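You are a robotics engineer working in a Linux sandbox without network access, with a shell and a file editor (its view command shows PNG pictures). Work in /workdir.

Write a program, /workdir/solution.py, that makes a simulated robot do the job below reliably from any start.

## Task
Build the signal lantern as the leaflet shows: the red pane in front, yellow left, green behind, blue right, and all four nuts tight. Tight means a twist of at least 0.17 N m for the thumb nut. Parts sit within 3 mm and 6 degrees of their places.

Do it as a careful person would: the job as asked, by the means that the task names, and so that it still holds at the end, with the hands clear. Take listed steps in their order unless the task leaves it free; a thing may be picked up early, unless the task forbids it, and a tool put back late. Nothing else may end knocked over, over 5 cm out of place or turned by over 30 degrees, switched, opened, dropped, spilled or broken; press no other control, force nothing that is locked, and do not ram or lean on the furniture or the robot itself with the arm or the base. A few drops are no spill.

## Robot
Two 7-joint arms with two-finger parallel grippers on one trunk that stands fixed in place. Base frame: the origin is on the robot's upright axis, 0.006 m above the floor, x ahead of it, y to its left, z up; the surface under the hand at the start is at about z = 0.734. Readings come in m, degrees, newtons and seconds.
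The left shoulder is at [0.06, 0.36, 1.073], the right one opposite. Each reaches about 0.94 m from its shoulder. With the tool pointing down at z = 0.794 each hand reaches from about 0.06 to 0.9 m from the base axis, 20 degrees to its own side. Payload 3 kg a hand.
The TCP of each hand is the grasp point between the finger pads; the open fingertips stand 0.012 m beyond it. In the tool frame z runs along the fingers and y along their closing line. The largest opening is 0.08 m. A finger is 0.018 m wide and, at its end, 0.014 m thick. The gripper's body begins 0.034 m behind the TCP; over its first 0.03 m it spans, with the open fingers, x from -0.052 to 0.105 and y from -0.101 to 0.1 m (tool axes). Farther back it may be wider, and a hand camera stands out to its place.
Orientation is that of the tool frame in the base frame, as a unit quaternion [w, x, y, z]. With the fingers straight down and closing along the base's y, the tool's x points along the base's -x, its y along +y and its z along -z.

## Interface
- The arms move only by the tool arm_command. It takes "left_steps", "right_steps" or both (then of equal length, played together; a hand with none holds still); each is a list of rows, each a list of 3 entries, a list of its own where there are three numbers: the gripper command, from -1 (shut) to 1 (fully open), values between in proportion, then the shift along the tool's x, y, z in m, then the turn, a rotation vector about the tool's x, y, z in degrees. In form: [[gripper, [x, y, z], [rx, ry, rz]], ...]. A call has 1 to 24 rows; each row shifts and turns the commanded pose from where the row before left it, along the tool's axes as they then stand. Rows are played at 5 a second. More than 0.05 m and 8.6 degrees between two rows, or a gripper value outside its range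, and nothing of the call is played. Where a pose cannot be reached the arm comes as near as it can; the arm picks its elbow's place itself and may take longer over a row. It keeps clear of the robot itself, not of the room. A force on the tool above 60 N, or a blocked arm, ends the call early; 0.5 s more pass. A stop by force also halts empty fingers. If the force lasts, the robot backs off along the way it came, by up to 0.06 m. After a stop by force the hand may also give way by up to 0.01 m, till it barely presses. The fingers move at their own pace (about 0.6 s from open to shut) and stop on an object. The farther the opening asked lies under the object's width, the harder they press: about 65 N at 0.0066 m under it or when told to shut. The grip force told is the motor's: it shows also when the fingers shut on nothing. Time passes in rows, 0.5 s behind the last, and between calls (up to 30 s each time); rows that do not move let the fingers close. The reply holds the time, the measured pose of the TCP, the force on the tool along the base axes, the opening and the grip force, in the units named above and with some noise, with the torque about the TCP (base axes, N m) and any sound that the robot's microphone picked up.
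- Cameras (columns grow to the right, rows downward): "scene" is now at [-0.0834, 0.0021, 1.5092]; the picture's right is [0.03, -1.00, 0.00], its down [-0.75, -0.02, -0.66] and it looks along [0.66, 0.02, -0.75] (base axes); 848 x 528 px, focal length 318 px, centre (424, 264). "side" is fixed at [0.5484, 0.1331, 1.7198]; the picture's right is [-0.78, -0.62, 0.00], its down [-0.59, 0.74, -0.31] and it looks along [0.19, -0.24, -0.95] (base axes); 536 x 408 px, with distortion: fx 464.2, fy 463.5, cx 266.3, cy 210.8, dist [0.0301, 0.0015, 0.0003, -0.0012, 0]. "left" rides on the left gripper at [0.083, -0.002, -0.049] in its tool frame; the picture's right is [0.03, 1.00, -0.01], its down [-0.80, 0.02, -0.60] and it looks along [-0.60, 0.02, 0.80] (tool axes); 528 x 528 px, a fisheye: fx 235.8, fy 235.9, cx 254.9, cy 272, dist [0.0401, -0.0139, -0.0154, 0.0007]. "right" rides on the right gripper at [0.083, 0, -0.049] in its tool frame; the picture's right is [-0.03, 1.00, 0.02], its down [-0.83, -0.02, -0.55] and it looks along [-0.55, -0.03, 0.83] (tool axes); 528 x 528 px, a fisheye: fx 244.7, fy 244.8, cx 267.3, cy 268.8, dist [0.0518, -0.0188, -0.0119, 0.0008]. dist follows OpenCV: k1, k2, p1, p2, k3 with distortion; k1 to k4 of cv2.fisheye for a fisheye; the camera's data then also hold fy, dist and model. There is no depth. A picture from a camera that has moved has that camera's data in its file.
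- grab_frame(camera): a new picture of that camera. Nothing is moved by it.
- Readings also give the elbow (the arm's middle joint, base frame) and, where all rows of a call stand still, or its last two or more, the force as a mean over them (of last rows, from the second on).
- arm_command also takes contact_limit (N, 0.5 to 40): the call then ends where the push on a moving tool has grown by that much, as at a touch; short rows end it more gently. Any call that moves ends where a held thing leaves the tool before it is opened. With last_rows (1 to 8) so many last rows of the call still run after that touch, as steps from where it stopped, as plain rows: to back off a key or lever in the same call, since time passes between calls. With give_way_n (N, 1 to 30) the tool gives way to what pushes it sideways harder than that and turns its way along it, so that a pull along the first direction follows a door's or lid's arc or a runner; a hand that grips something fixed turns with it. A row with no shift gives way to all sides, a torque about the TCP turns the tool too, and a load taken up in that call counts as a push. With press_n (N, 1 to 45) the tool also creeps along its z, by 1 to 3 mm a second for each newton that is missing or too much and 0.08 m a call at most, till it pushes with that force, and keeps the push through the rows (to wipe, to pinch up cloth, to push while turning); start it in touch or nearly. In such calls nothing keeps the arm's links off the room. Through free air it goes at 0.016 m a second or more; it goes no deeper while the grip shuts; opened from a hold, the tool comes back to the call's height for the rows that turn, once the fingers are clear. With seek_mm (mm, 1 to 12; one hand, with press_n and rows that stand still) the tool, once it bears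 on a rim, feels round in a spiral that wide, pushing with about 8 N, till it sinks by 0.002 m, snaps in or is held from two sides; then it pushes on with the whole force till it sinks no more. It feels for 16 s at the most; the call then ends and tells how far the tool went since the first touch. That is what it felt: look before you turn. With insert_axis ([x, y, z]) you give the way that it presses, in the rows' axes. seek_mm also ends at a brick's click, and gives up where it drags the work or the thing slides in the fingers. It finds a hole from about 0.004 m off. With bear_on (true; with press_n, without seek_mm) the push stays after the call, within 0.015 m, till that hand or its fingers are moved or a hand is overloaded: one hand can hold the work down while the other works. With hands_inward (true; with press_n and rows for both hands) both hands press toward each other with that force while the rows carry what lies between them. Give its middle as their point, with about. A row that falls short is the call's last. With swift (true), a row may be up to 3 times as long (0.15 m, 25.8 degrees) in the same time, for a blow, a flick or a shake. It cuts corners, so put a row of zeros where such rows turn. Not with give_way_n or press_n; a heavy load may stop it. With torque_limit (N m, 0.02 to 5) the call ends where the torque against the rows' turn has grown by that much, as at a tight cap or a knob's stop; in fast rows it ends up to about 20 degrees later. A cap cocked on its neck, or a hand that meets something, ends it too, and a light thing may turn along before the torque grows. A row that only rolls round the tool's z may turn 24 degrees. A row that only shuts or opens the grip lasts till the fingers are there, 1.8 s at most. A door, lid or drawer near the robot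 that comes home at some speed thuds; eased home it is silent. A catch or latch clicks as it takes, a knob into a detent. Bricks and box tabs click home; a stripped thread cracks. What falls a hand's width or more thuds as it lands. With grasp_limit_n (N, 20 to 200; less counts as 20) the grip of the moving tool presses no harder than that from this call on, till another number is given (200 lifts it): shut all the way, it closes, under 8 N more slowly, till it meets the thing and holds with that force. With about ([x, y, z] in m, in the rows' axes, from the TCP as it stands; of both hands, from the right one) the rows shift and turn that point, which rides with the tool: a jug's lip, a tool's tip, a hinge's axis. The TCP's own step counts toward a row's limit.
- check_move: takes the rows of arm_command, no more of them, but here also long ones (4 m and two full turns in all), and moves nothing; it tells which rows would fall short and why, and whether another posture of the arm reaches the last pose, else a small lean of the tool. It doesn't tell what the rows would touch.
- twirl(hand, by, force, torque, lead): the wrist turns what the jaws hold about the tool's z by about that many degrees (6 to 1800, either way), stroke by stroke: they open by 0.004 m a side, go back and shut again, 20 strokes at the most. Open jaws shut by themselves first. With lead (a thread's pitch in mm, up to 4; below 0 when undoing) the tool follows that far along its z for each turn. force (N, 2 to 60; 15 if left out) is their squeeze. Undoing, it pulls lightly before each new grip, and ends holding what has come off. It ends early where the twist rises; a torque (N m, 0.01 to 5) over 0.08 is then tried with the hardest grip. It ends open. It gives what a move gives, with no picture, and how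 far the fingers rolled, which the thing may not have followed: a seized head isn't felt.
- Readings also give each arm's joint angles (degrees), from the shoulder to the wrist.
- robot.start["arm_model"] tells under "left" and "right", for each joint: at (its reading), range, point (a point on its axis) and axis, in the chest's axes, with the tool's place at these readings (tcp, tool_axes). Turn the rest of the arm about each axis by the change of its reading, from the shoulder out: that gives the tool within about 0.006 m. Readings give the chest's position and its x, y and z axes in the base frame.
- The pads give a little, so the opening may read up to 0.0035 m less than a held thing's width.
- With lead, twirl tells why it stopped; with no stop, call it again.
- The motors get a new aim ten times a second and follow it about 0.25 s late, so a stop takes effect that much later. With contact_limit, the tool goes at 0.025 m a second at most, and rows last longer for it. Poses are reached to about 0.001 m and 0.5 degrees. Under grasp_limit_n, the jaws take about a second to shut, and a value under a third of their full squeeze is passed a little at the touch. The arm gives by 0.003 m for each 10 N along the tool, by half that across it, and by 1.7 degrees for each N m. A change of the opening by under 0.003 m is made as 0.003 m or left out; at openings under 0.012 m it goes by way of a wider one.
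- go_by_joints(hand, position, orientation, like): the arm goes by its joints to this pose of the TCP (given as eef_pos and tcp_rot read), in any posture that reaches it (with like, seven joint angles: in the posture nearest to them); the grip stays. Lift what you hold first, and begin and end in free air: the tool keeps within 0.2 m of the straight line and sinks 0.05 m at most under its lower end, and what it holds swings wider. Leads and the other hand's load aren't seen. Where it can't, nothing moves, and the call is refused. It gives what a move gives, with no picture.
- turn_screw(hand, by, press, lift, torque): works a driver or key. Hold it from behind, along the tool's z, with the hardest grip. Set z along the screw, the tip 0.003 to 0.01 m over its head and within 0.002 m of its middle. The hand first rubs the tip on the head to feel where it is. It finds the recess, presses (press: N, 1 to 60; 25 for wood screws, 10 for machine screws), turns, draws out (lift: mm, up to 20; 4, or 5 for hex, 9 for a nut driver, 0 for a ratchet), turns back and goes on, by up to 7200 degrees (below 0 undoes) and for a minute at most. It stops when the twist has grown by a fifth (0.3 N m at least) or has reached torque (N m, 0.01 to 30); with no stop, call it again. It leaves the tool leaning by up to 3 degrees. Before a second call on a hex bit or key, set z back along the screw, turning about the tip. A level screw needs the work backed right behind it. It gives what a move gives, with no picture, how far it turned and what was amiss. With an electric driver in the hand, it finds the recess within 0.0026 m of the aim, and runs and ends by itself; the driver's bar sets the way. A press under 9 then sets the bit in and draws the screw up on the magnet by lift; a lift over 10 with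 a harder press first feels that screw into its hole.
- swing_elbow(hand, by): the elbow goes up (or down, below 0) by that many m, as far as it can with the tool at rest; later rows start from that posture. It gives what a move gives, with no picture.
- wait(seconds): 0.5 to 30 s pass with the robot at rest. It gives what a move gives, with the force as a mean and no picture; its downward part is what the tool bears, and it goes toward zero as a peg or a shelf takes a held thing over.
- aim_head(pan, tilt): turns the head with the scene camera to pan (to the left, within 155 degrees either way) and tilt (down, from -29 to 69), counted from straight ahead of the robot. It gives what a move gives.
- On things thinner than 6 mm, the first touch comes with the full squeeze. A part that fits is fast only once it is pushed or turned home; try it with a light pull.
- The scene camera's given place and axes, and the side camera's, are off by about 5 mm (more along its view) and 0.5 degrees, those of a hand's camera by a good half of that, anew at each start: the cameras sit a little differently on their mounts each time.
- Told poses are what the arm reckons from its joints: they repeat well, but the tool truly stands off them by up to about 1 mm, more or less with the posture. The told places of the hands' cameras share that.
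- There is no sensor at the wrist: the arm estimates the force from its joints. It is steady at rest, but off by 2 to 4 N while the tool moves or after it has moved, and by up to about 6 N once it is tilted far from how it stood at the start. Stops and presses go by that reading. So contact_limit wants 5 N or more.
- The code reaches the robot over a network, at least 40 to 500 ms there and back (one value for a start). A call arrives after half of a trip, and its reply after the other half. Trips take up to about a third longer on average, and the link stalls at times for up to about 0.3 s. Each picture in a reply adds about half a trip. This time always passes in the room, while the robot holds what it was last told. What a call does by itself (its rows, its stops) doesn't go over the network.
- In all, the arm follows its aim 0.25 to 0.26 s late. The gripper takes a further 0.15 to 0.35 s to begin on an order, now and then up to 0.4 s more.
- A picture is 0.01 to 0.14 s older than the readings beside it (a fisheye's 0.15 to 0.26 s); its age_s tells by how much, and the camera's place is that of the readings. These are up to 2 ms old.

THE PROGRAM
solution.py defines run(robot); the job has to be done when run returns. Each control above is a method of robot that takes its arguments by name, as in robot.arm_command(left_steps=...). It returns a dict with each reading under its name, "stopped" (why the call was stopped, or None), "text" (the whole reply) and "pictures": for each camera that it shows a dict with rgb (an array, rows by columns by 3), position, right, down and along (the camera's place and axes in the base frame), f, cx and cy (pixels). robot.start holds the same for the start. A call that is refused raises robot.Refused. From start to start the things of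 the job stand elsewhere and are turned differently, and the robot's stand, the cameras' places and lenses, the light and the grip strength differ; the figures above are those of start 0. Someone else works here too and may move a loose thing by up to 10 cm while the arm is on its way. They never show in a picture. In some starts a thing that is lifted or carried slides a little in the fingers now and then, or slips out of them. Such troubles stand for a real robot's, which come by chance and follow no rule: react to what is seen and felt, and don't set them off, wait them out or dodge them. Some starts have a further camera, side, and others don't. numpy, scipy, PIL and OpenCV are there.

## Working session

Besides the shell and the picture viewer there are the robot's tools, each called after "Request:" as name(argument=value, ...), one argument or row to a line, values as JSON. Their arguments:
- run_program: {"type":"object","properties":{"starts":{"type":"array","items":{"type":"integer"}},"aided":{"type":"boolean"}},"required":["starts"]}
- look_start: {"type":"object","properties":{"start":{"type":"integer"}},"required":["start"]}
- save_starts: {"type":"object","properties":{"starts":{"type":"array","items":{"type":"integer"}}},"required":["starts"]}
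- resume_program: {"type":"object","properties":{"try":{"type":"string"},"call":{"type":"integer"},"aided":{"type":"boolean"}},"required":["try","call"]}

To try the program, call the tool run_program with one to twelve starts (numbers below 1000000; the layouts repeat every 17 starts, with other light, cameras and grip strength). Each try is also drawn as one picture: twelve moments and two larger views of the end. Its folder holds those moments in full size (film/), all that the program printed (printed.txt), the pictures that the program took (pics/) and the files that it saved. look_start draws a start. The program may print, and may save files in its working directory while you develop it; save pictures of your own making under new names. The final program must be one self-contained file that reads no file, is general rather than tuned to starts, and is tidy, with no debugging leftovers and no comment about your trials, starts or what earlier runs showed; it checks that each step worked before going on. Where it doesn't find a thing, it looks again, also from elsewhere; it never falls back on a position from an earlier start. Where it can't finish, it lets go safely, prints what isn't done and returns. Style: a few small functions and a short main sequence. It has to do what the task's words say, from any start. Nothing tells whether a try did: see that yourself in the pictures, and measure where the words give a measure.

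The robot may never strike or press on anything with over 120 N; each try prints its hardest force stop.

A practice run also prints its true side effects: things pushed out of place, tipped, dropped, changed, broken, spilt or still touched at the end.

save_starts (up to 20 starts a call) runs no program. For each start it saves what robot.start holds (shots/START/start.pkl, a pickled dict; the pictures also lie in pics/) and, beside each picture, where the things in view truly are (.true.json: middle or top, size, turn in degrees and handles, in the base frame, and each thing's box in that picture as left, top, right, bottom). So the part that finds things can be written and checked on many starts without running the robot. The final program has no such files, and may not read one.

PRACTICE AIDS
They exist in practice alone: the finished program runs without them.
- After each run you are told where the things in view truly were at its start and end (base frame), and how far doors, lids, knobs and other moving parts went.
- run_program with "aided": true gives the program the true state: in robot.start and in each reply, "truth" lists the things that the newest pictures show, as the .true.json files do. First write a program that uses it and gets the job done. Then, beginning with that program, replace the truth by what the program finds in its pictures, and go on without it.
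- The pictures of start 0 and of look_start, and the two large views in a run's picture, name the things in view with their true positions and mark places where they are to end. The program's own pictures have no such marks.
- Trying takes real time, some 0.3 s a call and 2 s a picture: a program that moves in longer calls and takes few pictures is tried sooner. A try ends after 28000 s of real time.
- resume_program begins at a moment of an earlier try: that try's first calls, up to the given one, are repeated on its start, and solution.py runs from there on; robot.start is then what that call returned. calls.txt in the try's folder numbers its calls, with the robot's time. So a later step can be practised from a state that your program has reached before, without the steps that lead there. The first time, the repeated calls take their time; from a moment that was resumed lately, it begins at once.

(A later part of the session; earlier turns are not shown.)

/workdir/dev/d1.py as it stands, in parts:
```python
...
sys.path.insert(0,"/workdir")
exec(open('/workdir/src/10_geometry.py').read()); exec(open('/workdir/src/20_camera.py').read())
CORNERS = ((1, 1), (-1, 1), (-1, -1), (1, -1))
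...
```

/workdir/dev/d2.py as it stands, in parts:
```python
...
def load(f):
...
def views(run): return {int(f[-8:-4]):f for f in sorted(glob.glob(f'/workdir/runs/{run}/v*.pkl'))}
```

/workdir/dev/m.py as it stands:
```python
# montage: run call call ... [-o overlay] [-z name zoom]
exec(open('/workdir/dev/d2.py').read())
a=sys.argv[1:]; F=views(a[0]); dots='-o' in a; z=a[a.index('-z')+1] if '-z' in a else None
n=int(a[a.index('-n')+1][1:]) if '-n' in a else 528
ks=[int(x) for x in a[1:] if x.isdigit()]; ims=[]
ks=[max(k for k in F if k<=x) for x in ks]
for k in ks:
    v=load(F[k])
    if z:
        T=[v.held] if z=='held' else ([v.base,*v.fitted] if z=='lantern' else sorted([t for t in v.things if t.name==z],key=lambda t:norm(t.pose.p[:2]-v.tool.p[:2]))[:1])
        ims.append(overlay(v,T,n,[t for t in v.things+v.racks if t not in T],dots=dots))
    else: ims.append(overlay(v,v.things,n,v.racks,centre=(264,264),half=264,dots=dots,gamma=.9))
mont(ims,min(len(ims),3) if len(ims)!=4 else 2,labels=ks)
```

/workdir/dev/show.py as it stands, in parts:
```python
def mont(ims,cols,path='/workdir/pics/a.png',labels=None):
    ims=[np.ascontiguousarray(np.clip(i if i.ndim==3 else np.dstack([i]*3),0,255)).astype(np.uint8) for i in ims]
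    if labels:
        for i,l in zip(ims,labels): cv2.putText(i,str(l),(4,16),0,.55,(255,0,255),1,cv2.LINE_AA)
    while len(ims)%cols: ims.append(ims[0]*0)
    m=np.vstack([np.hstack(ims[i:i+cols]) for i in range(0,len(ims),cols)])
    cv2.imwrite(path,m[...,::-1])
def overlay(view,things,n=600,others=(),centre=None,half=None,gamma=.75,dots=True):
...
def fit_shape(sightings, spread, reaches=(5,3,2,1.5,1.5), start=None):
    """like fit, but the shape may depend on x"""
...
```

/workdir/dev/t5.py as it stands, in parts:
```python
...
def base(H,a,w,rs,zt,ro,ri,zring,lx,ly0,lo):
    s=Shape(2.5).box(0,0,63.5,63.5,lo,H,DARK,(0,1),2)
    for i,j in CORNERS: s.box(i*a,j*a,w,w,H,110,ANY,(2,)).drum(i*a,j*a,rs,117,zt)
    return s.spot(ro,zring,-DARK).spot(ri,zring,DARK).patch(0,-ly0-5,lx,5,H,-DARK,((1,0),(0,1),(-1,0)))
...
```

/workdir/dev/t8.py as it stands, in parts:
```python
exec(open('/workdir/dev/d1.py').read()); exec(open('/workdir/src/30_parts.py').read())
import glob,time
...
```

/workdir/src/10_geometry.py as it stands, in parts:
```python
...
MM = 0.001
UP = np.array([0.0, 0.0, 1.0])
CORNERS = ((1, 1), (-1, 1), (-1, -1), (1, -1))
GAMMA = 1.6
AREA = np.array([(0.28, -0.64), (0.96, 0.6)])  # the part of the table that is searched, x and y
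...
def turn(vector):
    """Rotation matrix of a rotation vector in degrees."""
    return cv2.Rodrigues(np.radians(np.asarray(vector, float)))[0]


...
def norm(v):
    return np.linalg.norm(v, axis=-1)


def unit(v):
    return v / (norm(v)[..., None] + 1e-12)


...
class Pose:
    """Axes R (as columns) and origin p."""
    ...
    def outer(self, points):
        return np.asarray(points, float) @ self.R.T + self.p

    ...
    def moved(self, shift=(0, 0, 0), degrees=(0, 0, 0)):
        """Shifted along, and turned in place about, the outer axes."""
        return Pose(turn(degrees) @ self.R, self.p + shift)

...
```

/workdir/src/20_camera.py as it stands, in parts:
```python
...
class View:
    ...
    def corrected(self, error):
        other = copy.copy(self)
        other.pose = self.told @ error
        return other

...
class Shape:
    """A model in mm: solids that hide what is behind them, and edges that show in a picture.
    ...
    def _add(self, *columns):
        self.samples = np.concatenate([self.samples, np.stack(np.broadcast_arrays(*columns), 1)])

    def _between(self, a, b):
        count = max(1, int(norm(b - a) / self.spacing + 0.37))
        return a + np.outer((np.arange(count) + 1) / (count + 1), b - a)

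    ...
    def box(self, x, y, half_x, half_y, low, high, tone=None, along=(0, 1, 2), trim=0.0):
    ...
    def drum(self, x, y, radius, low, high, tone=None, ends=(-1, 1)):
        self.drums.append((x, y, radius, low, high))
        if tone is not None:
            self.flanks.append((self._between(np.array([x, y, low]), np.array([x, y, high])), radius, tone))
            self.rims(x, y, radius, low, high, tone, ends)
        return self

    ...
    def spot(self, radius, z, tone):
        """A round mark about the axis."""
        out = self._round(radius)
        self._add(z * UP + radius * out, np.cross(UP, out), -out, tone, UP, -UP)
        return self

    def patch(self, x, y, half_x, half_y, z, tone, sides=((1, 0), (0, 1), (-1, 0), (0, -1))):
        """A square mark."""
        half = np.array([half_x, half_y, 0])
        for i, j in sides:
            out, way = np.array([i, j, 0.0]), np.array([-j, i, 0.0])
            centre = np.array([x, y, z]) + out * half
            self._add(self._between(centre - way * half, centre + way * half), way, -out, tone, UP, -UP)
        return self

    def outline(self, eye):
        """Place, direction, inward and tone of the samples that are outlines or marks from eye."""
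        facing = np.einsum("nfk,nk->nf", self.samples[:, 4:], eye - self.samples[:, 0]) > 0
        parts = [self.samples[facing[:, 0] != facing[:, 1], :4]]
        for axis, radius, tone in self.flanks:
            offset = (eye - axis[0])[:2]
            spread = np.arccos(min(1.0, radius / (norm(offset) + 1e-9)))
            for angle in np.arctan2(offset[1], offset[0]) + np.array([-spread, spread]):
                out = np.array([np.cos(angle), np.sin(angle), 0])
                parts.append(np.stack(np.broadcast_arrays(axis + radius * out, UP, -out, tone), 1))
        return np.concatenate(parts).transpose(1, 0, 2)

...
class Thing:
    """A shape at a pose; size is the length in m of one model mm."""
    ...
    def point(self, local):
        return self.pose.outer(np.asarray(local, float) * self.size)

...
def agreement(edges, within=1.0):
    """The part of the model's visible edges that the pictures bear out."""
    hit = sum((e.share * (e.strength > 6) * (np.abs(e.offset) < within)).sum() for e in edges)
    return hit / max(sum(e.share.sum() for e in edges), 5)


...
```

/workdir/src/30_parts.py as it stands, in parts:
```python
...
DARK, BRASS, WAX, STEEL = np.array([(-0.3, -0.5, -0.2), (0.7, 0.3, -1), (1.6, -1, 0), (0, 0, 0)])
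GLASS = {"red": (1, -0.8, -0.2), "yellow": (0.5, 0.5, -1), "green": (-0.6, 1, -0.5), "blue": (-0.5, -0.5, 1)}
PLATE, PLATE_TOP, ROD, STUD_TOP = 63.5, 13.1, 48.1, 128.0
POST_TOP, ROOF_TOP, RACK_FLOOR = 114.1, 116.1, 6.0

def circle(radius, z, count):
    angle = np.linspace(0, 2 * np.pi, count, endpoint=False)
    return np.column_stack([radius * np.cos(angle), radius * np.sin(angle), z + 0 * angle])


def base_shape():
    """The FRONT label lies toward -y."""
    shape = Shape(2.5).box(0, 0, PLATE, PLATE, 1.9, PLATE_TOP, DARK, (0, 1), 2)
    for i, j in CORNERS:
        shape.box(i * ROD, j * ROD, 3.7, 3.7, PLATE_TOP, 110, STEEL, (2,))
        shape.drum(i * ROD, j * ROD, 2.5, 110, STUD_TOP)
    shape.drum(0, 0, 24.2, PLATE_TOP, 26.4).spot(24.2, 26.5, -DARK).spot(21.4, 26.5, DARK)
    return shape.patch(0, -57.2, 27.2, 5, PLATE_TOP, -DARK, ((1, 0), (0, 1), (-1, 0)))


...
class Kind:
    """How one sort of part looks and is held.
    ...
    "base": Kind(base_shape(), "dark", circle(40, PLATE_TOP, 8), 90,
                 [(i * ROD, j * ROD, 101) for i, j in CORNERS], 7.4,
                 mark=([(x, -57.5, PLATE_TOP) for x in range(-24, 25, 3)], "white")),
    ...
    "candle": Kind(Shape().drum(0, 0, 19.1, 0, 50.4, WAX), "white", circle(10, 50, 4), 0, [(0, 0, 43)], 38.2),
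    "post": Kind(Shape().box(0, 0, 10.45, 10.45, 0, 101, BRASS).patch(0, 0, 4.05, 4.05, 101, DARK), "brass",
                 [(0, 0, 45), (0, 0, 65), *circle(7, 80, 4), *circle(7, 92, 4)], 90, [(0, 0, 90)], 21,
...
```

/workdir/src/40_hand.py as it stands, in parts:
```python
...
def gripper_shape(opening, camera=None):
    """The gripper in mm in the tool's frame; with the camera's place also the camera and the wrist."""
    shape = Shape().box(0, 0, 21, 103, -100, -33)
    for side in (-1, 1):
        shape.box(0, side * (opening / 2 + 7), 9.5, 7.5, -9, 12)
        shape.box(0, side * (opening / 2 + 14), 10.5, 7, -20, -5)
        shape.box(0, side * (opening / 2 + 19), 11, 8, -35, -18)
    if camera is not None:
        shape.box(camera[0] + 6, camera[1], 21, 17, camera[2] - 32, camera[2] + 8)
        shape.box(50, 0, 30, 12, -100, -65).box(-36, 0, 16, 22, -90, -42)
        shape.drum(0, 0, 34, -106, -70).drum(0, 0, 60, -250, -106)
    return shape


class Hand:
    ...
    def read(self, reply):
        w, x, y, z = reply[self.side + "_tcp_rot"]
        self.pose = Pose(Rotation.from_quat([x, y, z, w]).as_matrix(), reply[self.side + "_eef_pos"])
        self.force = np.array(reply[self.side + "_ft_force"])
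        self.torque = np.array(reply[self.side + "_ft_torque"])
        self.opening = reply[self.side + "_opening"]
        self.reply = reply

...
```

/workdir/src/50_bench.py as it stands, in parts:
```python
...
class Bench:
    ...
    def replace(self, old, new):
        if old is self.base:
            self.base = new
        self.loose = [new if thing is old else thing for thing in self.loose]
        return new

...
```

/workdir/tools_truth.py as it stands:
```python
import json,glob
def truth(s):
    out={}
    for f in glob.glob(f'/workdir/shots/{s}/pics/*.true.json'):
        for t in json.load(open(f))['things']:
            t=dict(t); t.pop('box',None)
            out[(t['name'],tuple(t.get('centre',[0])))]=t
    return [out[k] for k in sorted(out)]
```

```bash
cd /workdir; grep -n "take" runs/009_start9/log.txt | cut -c1-120; awk '/take yellow/{f=1} f' runs/009_start9/log.txt | cut -c1-190 | head -42;  awk '/take roof/{f=1} f' runs/009_start9/log.txt | cut -c1-190; python3 -c "
from tools_truth import truth
for s in range(17):
    T=truth(s); g=lambda n:[t for t in T if n in t['name']]
    print(s,*['%s %.2f %.2f %4.0f |'%(n[-6:],*g(n)[0]['centre'][:2],g(n)[0]['yaw']) for n in ('base','candle','roof','post rack','pane rack') if g(n)], ' '.join('%.2f,%.2f'%tuple(t['centre'][:2]) for t in g('nut')))
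"
```

```text
29:[27] take base left (np.float64(-112.1622392870778), np.float64(-30.011391678493567)) 0.0 0.1679
39:[43] take candle left (np.float64(-74.99916984807527), np.float64(-7.026104919282318)) 0.0 0.0722
57:[66] take post left (np.float64(-80.04473076969447), np.float64(-21.130094434311417)) 0.0 0.0337
80:[91] take post left (np.float64(-105.2278226331245), np.float64(-54.57621609215849)) 0.0 0.0625
101:[117] take post left (np.float64(-5.083139630980078), np.float64(41.380778696670006)) 0.0 0.0736
121:[140] take post left (np.float64(-39.98645847122498), np.float64(14.973065591903662)) 0.0 0.0486
141:[167] take yellow right (np.float64(100.4121030502644), np.float64(36.31748628587383)) 0.0 0.0799
164:[193] take green right (np.float64(93.73727872166432), np.float64(38.9682787377177)) 0.0 0.1076
187:[221] take red right (np.float64(93.75166865925587), np.float64(39.49471222749503)) 0.0 0.0465
210:[247] take blue right (np.float64(93.5054114518428), np.float64(30.57488190072553)) 0.0 0.0253
233:[272] take roof right (np.float64(96.49426593528122), np.float64(35.65183419083661)) 0.0 0.2275
[167] take yellow right (np.float64(100.4121030502644), np.float64(36.31748628587383)) 0.0 0.0799
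[170] seen [0.364 0.339 0.   ] 0.3822 vs truth [5.1 2.1 0.6] yaw 100.6/93.0 tilt 0.0/0
[173]    . arm_command right {'contact_limit': 7} p [ 747.5 -122.2  844.7] F [ 0.7 -1.5 -1.4] T [0.04 0.06 0.  ] w 0.0194 0.0 
[174]    . arm_command right {'grasp_limit_n': 40} p [ 747.6 -122.4  844.8] F [-0.4 -1.1 -0.2] T [-0.13  0.1  -0.03] w 0.0031 35.0 
[175]    . arm_command right {'grasp_limit_n': 40} p [ 747.5 -122.4  844.8] F [-0.6 -0.8 -0.1] T [-0.24  0.07 -0.11] w 0.0031 34.7 
[176] held yellow [ 0.665  0.021  0.662  0.059 -0.762  0.127] 0.5056 vs truth [-0.8  1.  -0. ] yaw 100.4/100.0 tilt 0.8/0
[177]    . arm_command right {'contact_limit': 30} p [ 747.9 -122.4  872.6] F [-1.4 -0.2  0. ] T [-0.15 -0.02 -0.17] w 0.0031 34.7 
[178] held yellow [ 0.25   0.051  0.195 -0.026 -0.113  0.033] 0.6749 vs truth [-0.5  0.8  0.6] yaw 100.4/100.0 tilt 0.9/0
[180] held yellow [-0.207 -0.043  0.084 -0.101  0.617  0.015] 0.9419 vs truth [ 1.3 -0.1 -0.3] yaw 0.6/1.0 tilt 0.4/1
[180] base [ 1.252  2.695 -0.057] -0.7424 0.5041 vs truth [1.  9.8 0.7] yaw -90.6/-90.0 tilt 0.0/0
[182] held yellow [-0.148 -0.048  0.019  0.01   0.137 -0.033] 0.98 vs truth [ 0.7  0.  -0.1] yaw -0.4/0.0 tilt 0.1/0
[182] base [ 0.3    0.24  -0.043] 0.2313 0.4526 vs truth [ 1.3 10.   0.6] yaw -90.3/-90.0 tilt 0.0/0
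[185] settled [-0.024  0.028 -0.192] [-1.2 -0.8  0.7]
[186]    . arm_command right {'contact_limit': 7} p [502.7  46.9 954.9] F [ 1.6  0.4 -0.2] T [-0.14  0.14  0.05] w 0.0031 35.0 
[186] entered True [  0.076   0.128 101.617]
[187]    . arm_command right {'contact_limit': 10} p [502.1  46.6 882.4] F [ 0.1  0.9 -1.4] T [-0.22  0.05 -0.03] w 0.0031 34.6 
[188]    . arm_command right {'contact_limit': 10} p [502.3  46.8 855.3] F [-0.8 -1.6  0.2] T [ 0.16 -0.01 -0.02] w 0.0031 34.5 
[188] down True [-0.324  0.028  2.017]
[189]    . arm_command right {'contact_limit': 7} p [502.6  47.2 855.3] F [ 0.6 -0.1 -0.2] T [-0.01  0.03  0.02] w 0.0031 35.0 stopped in row 5 (right hand): TOUCH
[189] home False [-0.024  0.428  2.017]
[190] held yellow [-0.145 -0.111  0.389 -0.036  0.523  0.049] 0.9216 vs truth [ 0.5  0.3 -0.2] yaw -0.5/0.0 tilt 0.3/0
[190] base [ 0.111 -3.684  0.02 ] -0.3406 0.3176 vs truth [1.4 6.3 0.7] yaw -90.7/-90.0 tilt 0.0/0
[193] fitted vs truth [ 1.  16.3  1.2] yaw -0.7/-2.0 tilt 0.0/22
[193] take green right (np.float64(93.73727872166432), np.float64(38.9682787377177)) 0.0 0.1076
[195] seen [3.012 0.191 0.   ] 0.2123 vs truth [-19.1  -1.2   0.6] yaw 90.3/99.0 tilt 0.0/6
[198]    . arm_command right {'contact_limit': 7} p [ 752.4 -240.6  865.5] F [ 0.2 -0.3  1.3] T [-0.16  0.02  0.02] w 0.0191 0.1 stopped in row 3 (right hand): TOUCH
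[199]    . arm_command right {'grasp_limit_n': 40} p [ 753.3 -242.1  865.6] F [ 0.8 -1.9  1.6] T [-0.12  0.07 -0.01] w 0.0 10.3 
[200]    . arm_command right {'grasp_limit_n': 40} p [ 753.2 -242.1  865.6] F [ 0.8 -1.7  1.5] T [-0.12  0.07 -0.01] w 0.0 10.4 
[201] held green [ 0.021  0.083 -0.064 -0.078  0.159  0.028] 0.0812 vs truth [-14.3  -0.4   0.7] yaw 90.3/99.0 tilt 0.2/0
[202]    . arm_command right {'contact_limit': 30} p [ 752.7 -241.3  892.4] F [-0.8 -2.1 -2.6] T [ 0.15 -0.18 -0.12] w 0.0 10.9 
[203] held green [ 0.024 -0.067  0.06   0.008  0.023  0.055] 0.1571 vs truth [-14.8   0.4  27.4] yaw 90.2/99.0 tilt 0.2/0
[205] held green [-0.034 -0.242  0.089  0.313 -0.203 -0.02 ] 0.1557 vs truth [-211.   232.2  128.2] yaw 89.1/99.0 tilt 0.1/0
[205] base [-1.34  -5.898  0.019] 0.16 0.7121 vs truth [0.1 0.4 0.7] yaw -90.5/-90.0 tilt 0.0/0
[207] held green [-0.002 -0.522  0.128  0.678 -0.154 -0.011] 0.1421 vs truth [-211.8  227.1  119.8] yaw 89.1/99.0 tilt 0.3/0
[207] base [-0.033 -0.574  0.037] 0.3055 0.7251 vs truth [ 0.  -0.1  0.7] yaw -90.2/-90.0 tilt 0.0/0
[213] settled [-0.01  -0.185  0.259] [-1.5 -1.  -0.7]
[214]    . arm_command right {'contact_limit': 7} p [553.  -15.3 974.9] F [-1.7 -0.7 -1.7] T [-0.1  -0.17  0.11] w 0.0 10.7 
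[214] entered True [  0.39   -0.085 101.468]
[215]    . arm_command right {'contact_limit': 10} p [551.5 -15.7 902.2] F [ 0.3 -1.1 -1.6] T [0.06 0.06 0.08] w 0.0 10.8 
[216]    . arm_command right {'contact_limit': 10} p [551.1 -15.5 875.7] F [ 0.7 -1.6 -2.4] T [ 0.04  0.03 -0.11] w 0.0 10.5 
[216] down True [-1.51  -0.285  2.268]
[217]    . arm_command right {'contact_limit': 7} p [551.3 -15.5 870.3] F [-1.5 -0.5 -2.1] T [-0.04 -0.13 -0.03] w 0.0 10.2 
[272] take roof right (np.float64(96.49426593528122), np.float64(35.65183419083661)) 0.0 0.2275
[274] seen [-0.051 -0.255  0.001] 0.9625 vs truth [0.4 0.2 1.1] yaw 96.6/96.0 tilt 0.0/0
[277]    . arm_command right {'contact_limit': 7} p [ 610.7 -204.1  789.1] F [-1.7 -0.2 -0.5] T [ 0.02 -0.34  0.05] w 0.063 0.1 
[278]    . arm_command right {'grasp_limit_n': 40} p [ 610.7 -204.2  789.3] F [-2.1 -0.3 -0.1] T [ 0.   -0.48  0.05] w 0.0455 39.2 
[279]    . arm_command right {'grasp_limit_n': 40} p [ 610.8 -204.2  789.3] F [-1.4 -0.3  0.1] T [-0.03 -0.21  0.08] w 0.0455 38.5 
[280] held roof [ 0.302  0.176 -0.197 -0.4   -0.077 -0.036] 0.9605 vs truth [ 0.2 -0.1  1.3] yaw 96.6/96.0 tilt 0.4/0
[281]    . arm_command right {'contact_limit': 30} p [ 610.8 -204.4  816.6] F [-0.8 -2.2 -3.8] T [ 0.1  -0.07 -0.04] w 0.0455 38.2 
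[282] held roof [ 0.073  0.005  0.066  0.215 -0.156  0.011] 0.9719 vs truth [ 0.2 -0.3  0.5] yaw 96.6/96.0 tilt 0.6/0
[284] held roof [ 0.301  0.067 -0.561  0.116 -0.166  0.17 ] 0.9438 vs truth [ 0.1 -0.   1.4] yaw 89.4/89.0 tilt 0.3/0
[284] base [-0.986 -0.141 -0.   ] 0.0004 0.6625 vs truth [0.2 0.2 0.6] yaw -90.5/-90.0 tilt 0.0/0
[286] held roof [-0.392  0.131  0.425 -0.226 -0.085 -0.023] 0.876 vs truth [ 0.3 -0.3  0.8] yaw 89.5/89.0 tilt 0.3/0
[286] base [-0.193  0.473 -0.007] 0.0431 0.6411 vs truth [-0.   0.6  0.6] yaw -90.5/-90.0 tilt 0.0/0
[290] settled [0.122 0.144 0.233] [ 1.  -1.6 -2.3]
[291]    . arm_command right {'contact_limit': 7} p [501.  -13.5 918.7] F [ 1.3 -2.1 -2.6] T [0.07 0.05 0.04] w 0.0454 37.7 
[291] entered True [ 0.322 -0.056  8.691]
[292]    . arm_command right {'contact_limit': 10} p [500.7 -13.7 913.4] F [ 2.4  1.3 -2.1] T [-0.2   0.14  0.05] w 0.0454 37.6 
[292] down True [ 0.022 -0.256  3.391]
[293]    . arm_command right {'contact_limit': 7} p [501.  -13.6 913.2] F [1.8 0.7 0.1] T [-0.26  0.14  0.08] w 0.0454 37.9 stopped in row 6 (right hand): TOUCH
[293] home False [ 0.322 -0.156  3.191]
[294] held roof [-0.432  0.03   0.44   0.046 -0.2   -0.015] 0.893 vs truth [ 0.3 -0.1  0.8] yaw 89.5/89.0 tilt 0.2/0
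[294] base [ 0.088  0.033 -0.004] -0.2724 0.6444 vs truth [0.1 0.7 0.6] yaw -90.7/-90.0 tilt 0.0/0
[297] fitted vs truth [ 0.1 -0.3 -1.9] yaw 89.3/89.0 tilt 0.0/0
0 base 0.71 -0.04   87 | candle 0.65 0.08  143 | roof 0.46 -0.06 -107 | t rack 0.75 0.15  -85 | 0.45,0.05 0.57,0.11 0.63,0.15 0.69,0.19
1 base 0.65 -0.04 -120 | candle 0.78 0.10 -138 | roof 0.60 -0.28   64 | t rack 0.69 0.17  -95 | 0.50,0.05 0.52,0.19 0.53,0.10 0.61,0.28
2 base 0.51 0.04 -150 | candle 0.68 0.37   84 | roof 0.58 -0.17  131 | t rack 0.82 0.19  -71 | 0.55,0.27 0.57,0.33 0.58,0.19 0.67,0.23
3 base 0.68 -0.03  114 | candle 0.52 -0.08   94 | roof 0.58 -0.31  -67 | t rack 0.78 0.17  -78 | 0.48,0.13 0.56,0.21 0.64,0.12 0.70,0.23
4 base 0.72 0.00   94 | candle 0.59 0.09  145 | roof 0.43 -0.11  -88 | e rack 0.69 -0.24  -63 | 0.49,0.15 0.52,0.22 0.59,0.16 0.63,0.23
5 base 0.52 -0.17  -41 | candle 0.56 -0.04   -1 | roof 0.75 -0.25  -90 | e rack 0.62 -0.43 -111 | 0.49,-0.05 0.62,0.01 0.65,0.07 0.68,-0.06
6 base 0.79 -0.00  -97 | candle 0.62 0.35  -42 | roof 0.55 -0.03  113 | t rack 0.79 0.23  -59 | 0.51,0.10 0.53,0.15 0.65,0.26 0.66,0.12
7 base 0.48 0.03  113 | candle 0.74 0.01  100 | roof 0.47 -0.26  145 | t rack 0.77 0.20 -105 | 0.49,0.16 0.51,0.22 0.68,0.27 0.69,0.12
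8 base 0.68 -0.01  -68 | candle 0.41 0.05  -48 | roof 0.45 -0.22 -139 | e rack 0.77 -0.25 -125 | 0.47,0.20 0.50,0.09 0.55,0.15 0.66,0.16
9 base 0.54 0.04 -112 | candle 0.73 0.07   -8 | roof 0.61 -0.20   96 | e rack 0.78 -0.18  -87 | 0.57,0.37 0.60,0.17 0.62,0.22 0.68,0.28
10 base 0.58 0.02  121 | candle 0.47 0.15  -34 | roof 0.54 -0.29  -29 | e rack 0.82 -0.14  -88 | 0.56,0.24 0.62,0.31 0.64,0.17 0.69,0.30
11 base 0.75 0.03  104 | candle 0.54 0.38  123 | roof 0.49 -0.13  -65 | e rack 0.69 -0.20  -70 | 0.48,0.20 0.59,0.12 0.60,0.33 0.63,0.27
12 base 0.70 -0.09  -92 | candle 0.88 -0.08  -19 | roof 0.52 -0.12  131 | e rack 0.82 -0.32  -93 | 0.68,0.07 0.73,0.13 0.74,0.07 0.77,0.19
13 base 0.77 -0.12  -86 | candle 0.85 0.08 -170 | roof 0.47 -0.17 -165 | t rack 0.73 0.13  -91 | 0.48,0.11 0.49,0.02 0.58,0.20 0.58,0.05
14 base 0.76 0.02    4 | candle 0.65 0.36   43 | roof 0.58 0.08  -68 | t rack 0.79 0.29  -93 | 0.50,0.28 0.55,0.29 0.56,0.21 0.64,0.26
15 base 0.55 0.00  -92 | candle 0.82 0.01   -2 | roof 0.48 -0.19  124 | e rack 0.74 -0.15  -56 | 0.55,0.14 0.55,0.18 0.64,0.23 0.66,0.15
16 base 0.71 -0.08 -178 | candle 0.49 -0.23  103 | roof 0.47 -0.05  -58 | t rack 0.72 0.15  -87 | 0.52,0.12 0.58,0.09 0.61,0.13 0.62,0.08
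```

```bash
cd /workdir && python3 dev/m.py 009_start9 68 74 76 93 99 101 -z post -o
```

```text
(no output)
```

View /workdir/pics/a.png

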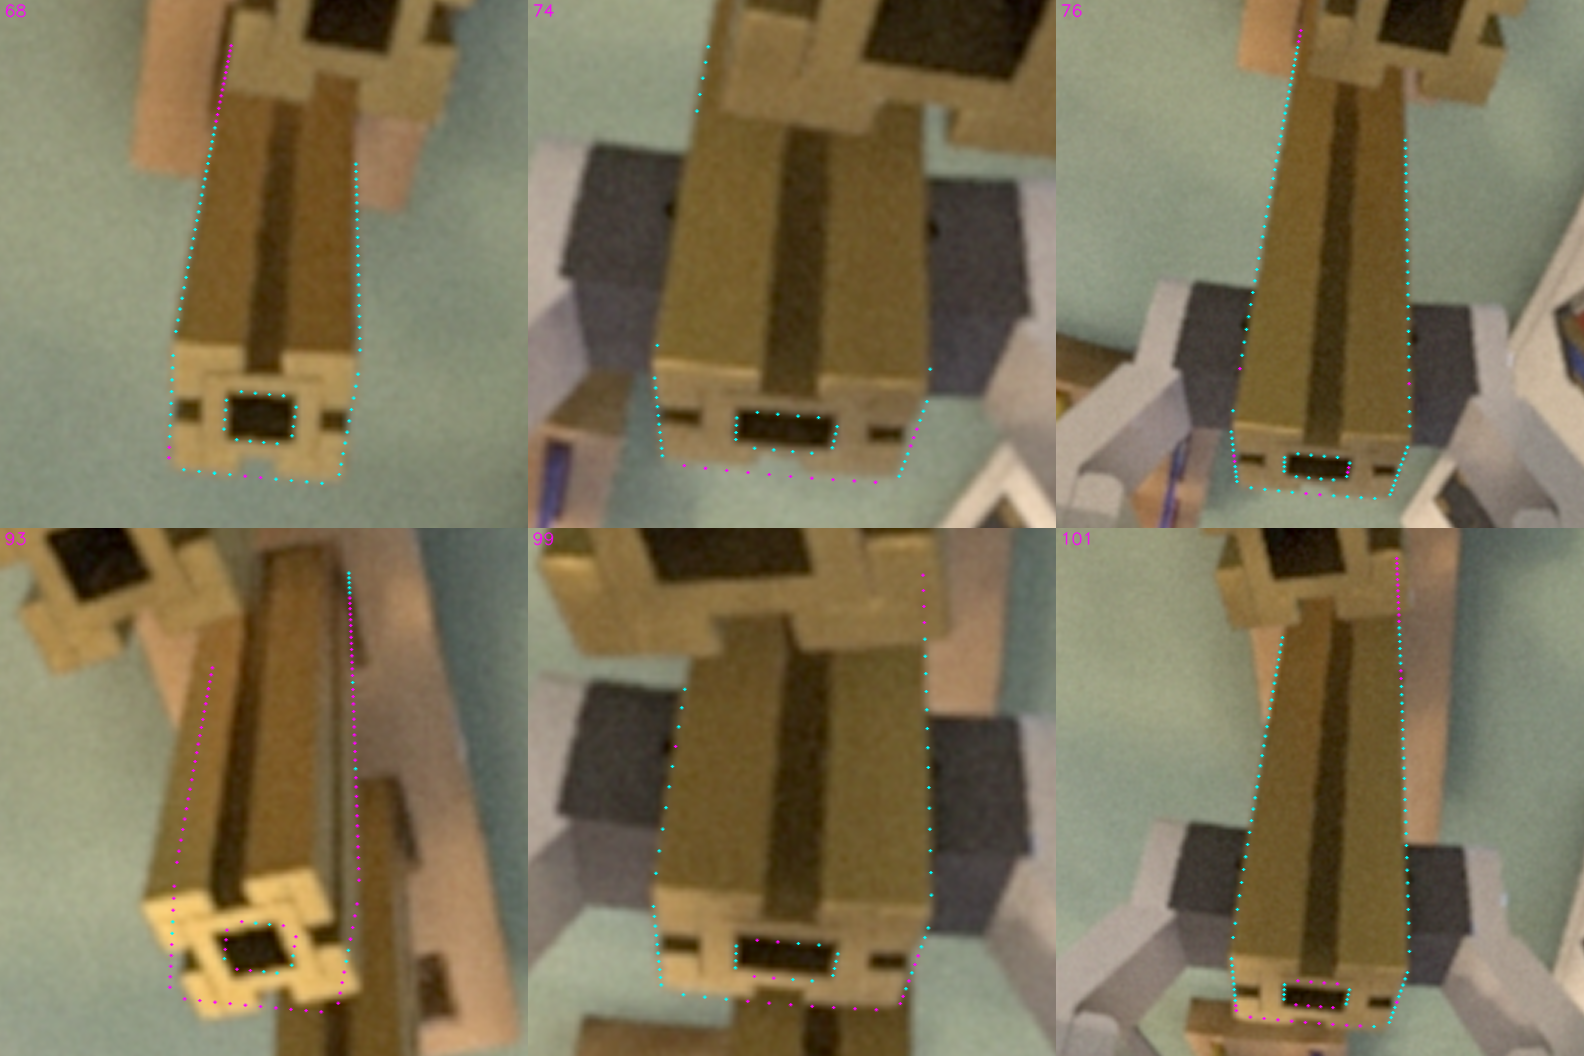

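```bash
cd /workdir && python3 - <<'EOF'
s=open('src/20_camera.py').read()
a=s.index('    def patch('); b=s.index('    def outline(')
s=s[:a]+'''    def border(self, a, b, inward, tone, turns=(0,)):
        """A straight edge of a mark, repeated at those turns about z."""
        for R in map(about_z, turns):
            self._add(self._between(R @ a, R @ b), unit(R @ b - R @ a), R @ inward, tone, UP, -UP)
        return self

'''+s[b:]
open('src/20_camera.py','w').write(s)
s=open('src/30_parts.py').read()
s=s.replace('''    return shape.patch(0, -57.2, 27.2, 5, PLATE_TOP, -DARK, ((1, 0), (0, 1), (-1, 0)))
''','''    for side in (-1, 1):
        shape.border((side * 27.2, -62, PLATE_TOP), (side * 27.2, -52.2, PLATE_TOP), (-side, 0, 0), -DARK)
    return shape.border((-27.2, -52.2, PLATE_TOP), (27.2, -52.2, PLATE_TOP), (0, -1, 0), -DARK)


def post_shape():
    shape = Shape().box(0, 0, 10.45, 10.45, 0, 101, BRASS)
    for side in (-1, 1):
        shape.border((10.45, side * 2.1, 0), (10.45, side * 2.1, 101), (0, -side, 0), DARK, QUARTERS)
    return shape.border((4.05, -4.05, 101), (4.05, 4.05, 101), (-1, 0, 0), DARK, QUARTERS)
''')
s=s.replace('''Kind(Shape().box(0, 0, 10.45, 10.45, 0, 101, BRASS).patch(0, 0, 4.05, 4.05, 101, DARK), "brass",''','''Kind(post_shape(), "brass",''')
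open('src/30_parts.py','w').write(s)
s=open('src/10_geometry.py').read()
s=s.replace("GAMMA = 1.6","QUARTERS = (0, 90, 180, 270)\nGAMMA = 1.6")
open('src/10_geometry.py','w').write(s)
EOF
cat > dev/t10.py <<'EOF'
exec(open('/workdir/dev/d2.py').read())
F=views('009_start9'); ref=load(F[29]); H=ref.rec['hands']
V=[load(F[k]) for k in (3,8,12,14,16,18,21,23,25,27,29)]
def shape(top,bot,ring,ro,ri,lz,ly,lx,rod,rw):
    s=Shape(2.5); s._between=lambda a,b:a+np.outer((np.arange(30 if norm(b-a)>20 else 4)+1)/(31 if norm(b-a)>20 else 5),b-a); s._round=lambda r:circle(1,0,56)
    s.box(0,0,PLATE,PLATE,bot,top,DARK,(0,1),2)
    for i,j in CORNERS: s.box(i*rod,j*rod,rw,rw,16,110,STEEL,(2,)); s.drum(i*rod,j*rod,2.5,110,128)
    s.drum(0,0,ro,top,ring-.1).spot(ro,ring,-DARK).spot(ri,ring,DARK)
    for side in (-1,1): s.border((side*lx,-61,lz),(side*lx,ly,lz),(-side,0,0),-DARK)
    return s.border((-lx,ly,lz),(lx,ly,lz),(0,-1,0),-DARK)
p0=np.array([13.1,1.9,26.5,24.2,21.4,14.5,-52.2,27.2,48.1,3.7])
def S(x):
    b=Thing('base',shape(*(p0+x[17:])),ref.base.pose.moved(x[:3]*MM,x[3]*UP),ref.base.size*(1+x[4]))
    E=[Pose(*h['error'])@Pose(turn(x[k+3:k+6]),x[k:k+3]*MM) for h,k in zip(H,(5,11))]
    return [(v.corrected(E[v.rec['side']=='right']),b,()) for v in V]
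x,E=fit_shape(S,[8,8,15,5,.05]+[2,2,3,.3,.3,.3]*2+[2]*10,(3,2,1.5,1.5))
print(x[:17],p0+x[17:],agreement(E)); s=S(x); print(s[0][1].pose.p*1000,s[0][1].size*127000)
print([t for t in truth(9) if 'base' in t['name']])
b=s[0][1]
mont([overlay(s[i][0],[b],centre=b.point(c),half=h,gamma=.55) for i,c,h in ((2,(40,-55,10),45),(4,(0,-55,10),60),(6,(-40,-55,10),45),(8,(0,0,20),50),(10,(48,-48,115),45),(10,(-48,-48,115),45))],3)
EOF
python3 dev/t10.py
```

```text
[-0.01 -0.01  0.06 -0.06  0.    0.29 -0.64 -0.59 -0.14 -0.07  0.04  0.19 -0.25 -0.55 -0.06 -0.07  0.02] [ 12.89   2.22  26.11  24.17  21.42  14.78 -52.19  26.97  48.15   3.71] 0.9318168093369288
[541.21  40.64 742.83] 135.03381771300155
[{'name': 'lantern base', 'centre': [0.541, 0.04, 0.81], 'size': [0.135, 0.135, 0.136], 'yaw': -112.0, 'tilt': 0, 'foot_top_z': [0.742, 0.878]}]
```

View /workdir/pics/a.png

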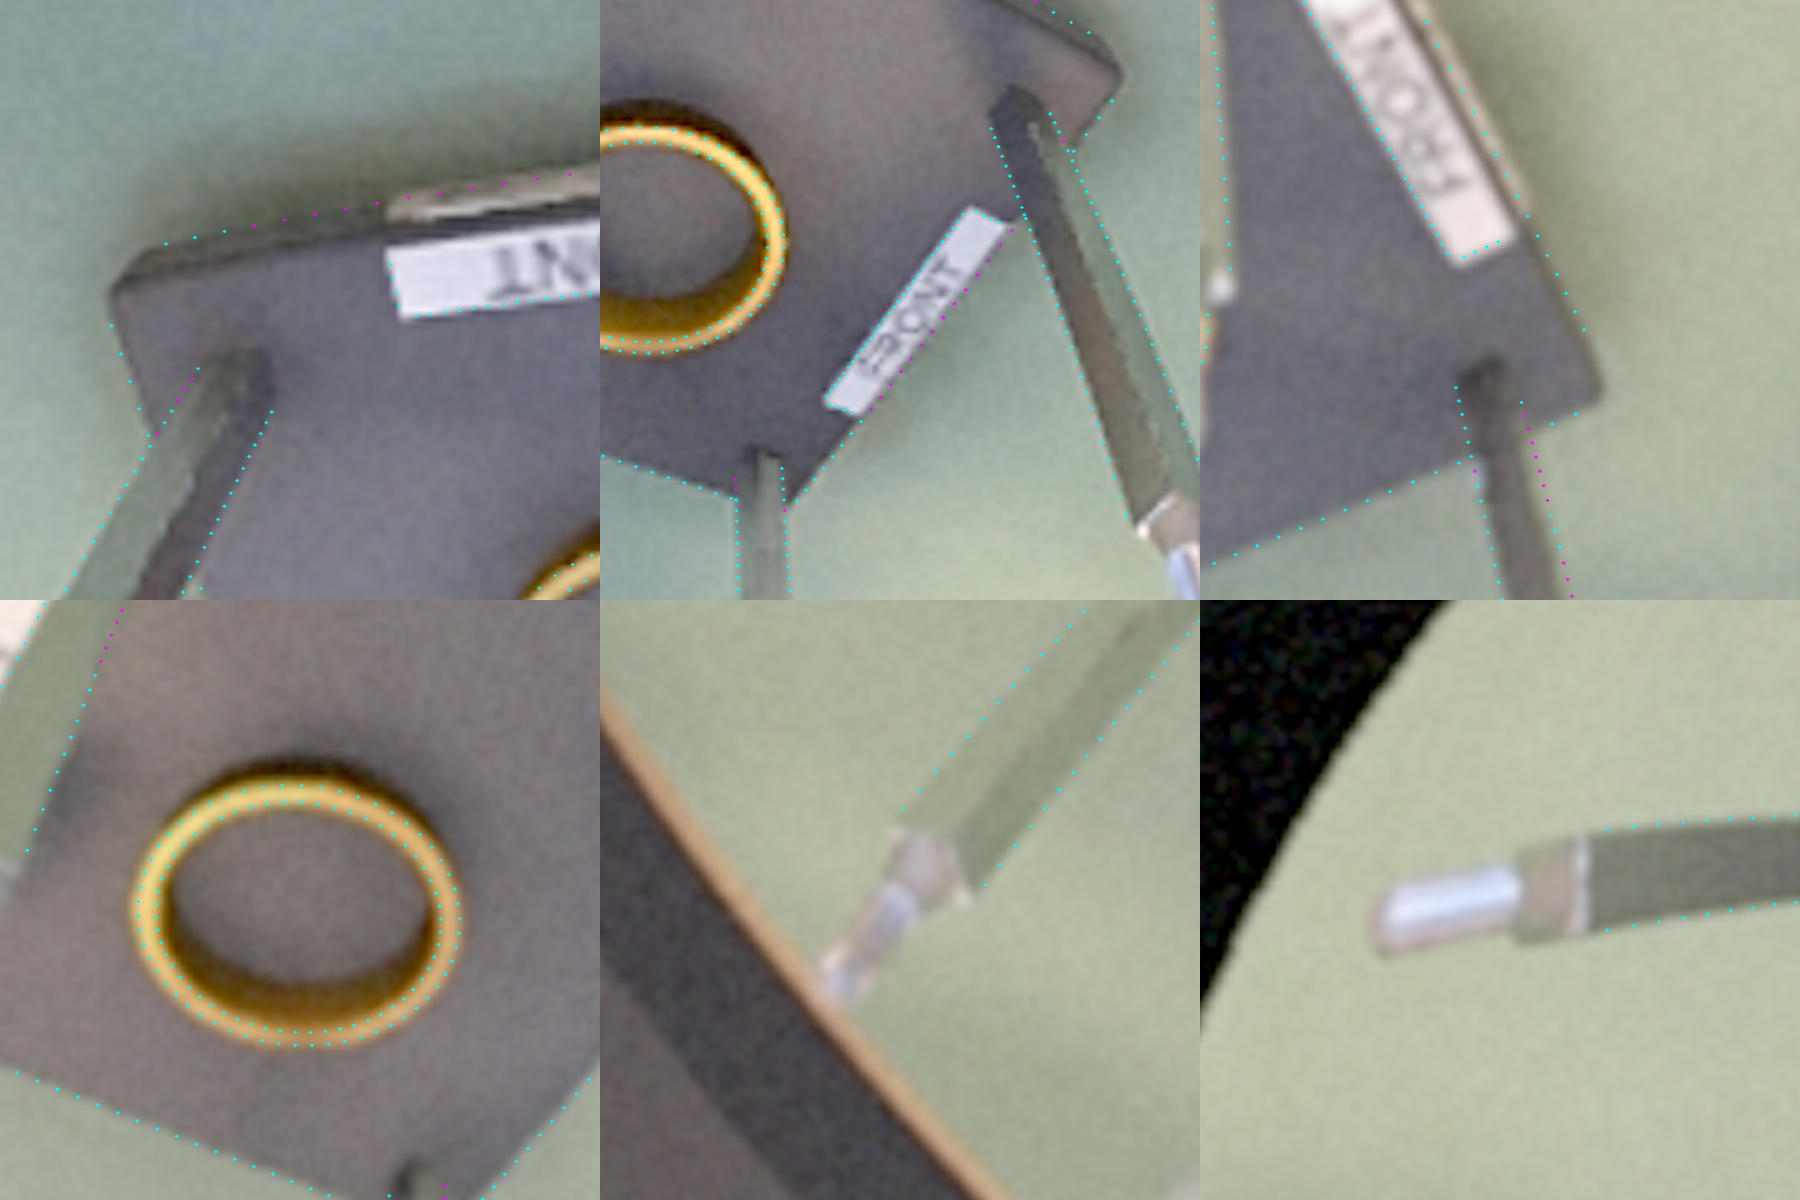

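```bash
cd /workdir && python3 - <<'EOF'
s=open('src/30_parts.py').read()
s=s.replace('''PLATE, PLATE_TOP, ROD, STUD_TOP = 63.5, 13.1, 48.1, 128.0
POST_TOP, ROOF_TOP, RACK_FLOOR = 114.1, 116.1, 6.0''','''PLATE, ROD, RACK_FLOOR = 63.5, 48.15, 6.0
PLATE_TOP, RING_TOP, POST_TOP, ROOF_TOP, STUD_TOP = 15.0, 26.1, 116.0, 118.0, 128.0''')
s=s.replace("PLATE, PLATE, 1.9, PLATE_TOP, DARK","PLATE, PLATE, 2.1, 12.9, DARK")
s=s.replace("shape.drum(0, 0, 24.2, PLATE_TOP, 26.4).spot(24.2, 26.5, -DARK).spot(21.4, 26.5, DARK)","shape.drum(0, 0, 24.2, PLATE_TOP, 26).spot(24.2, RING_TOP, -DARK).spot(21.4, RING_TOP, DARK)")
s=s.replace("27.2","27")
s=s.replace('''[(i * ROD, j * ROD, 101) for i, j in CORNERS], 7.4,''','''[(0, 0, 29)], 48.4,''')
s=s.replace('''"""The FRONT label lies toward -y."""''','''"""The plate's edges are bevelled; the FRONT label lies toward -y."""''')
open('src/30_parts.py','w').write(s)
EOF
grep -n "PLATE_TOP\|RING_TOP" src/30_parts.py | head -20; python3 dev/m.py 009_start9 170 178 182 274 286 297 -o
```

```text
6:PLATE_TOP, RING_TOP, POST_TOP, ROOF_TOP, STUD_TOP = 15.0, 26.1, 116.0, 118.0, 128.0
18:        shape.box(i * ROD, j * ROD, 3.7, 3.7, PLATE_TOP, 110, STEEL, (2,))
20:    shape.drum(0, 0, 24.2, PLATE_TOP, 26).spot(24.2, RING_TOP, -DARK).spot(21.4, RING_TOP, DARK)
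22:        shape.border((side * 27, -62, PLATE_TOP), (side * 27, -52.2, PLATE_TOP), (-side, 0, 0), -DARK)
23:    return shape.border((-27, -52.2, PLATE_TOP), (27, -52.2, PLATE_TOP), (0, -1, 0), -DARK)
58:    "base": Kind(base_shape(), "dark", circle(40, PLATE_TOP, 8), 90,
60:                 mark=([(x, -57.5, PLATE_TOP) for x in range(-24, 25, 3)], "white")),
```

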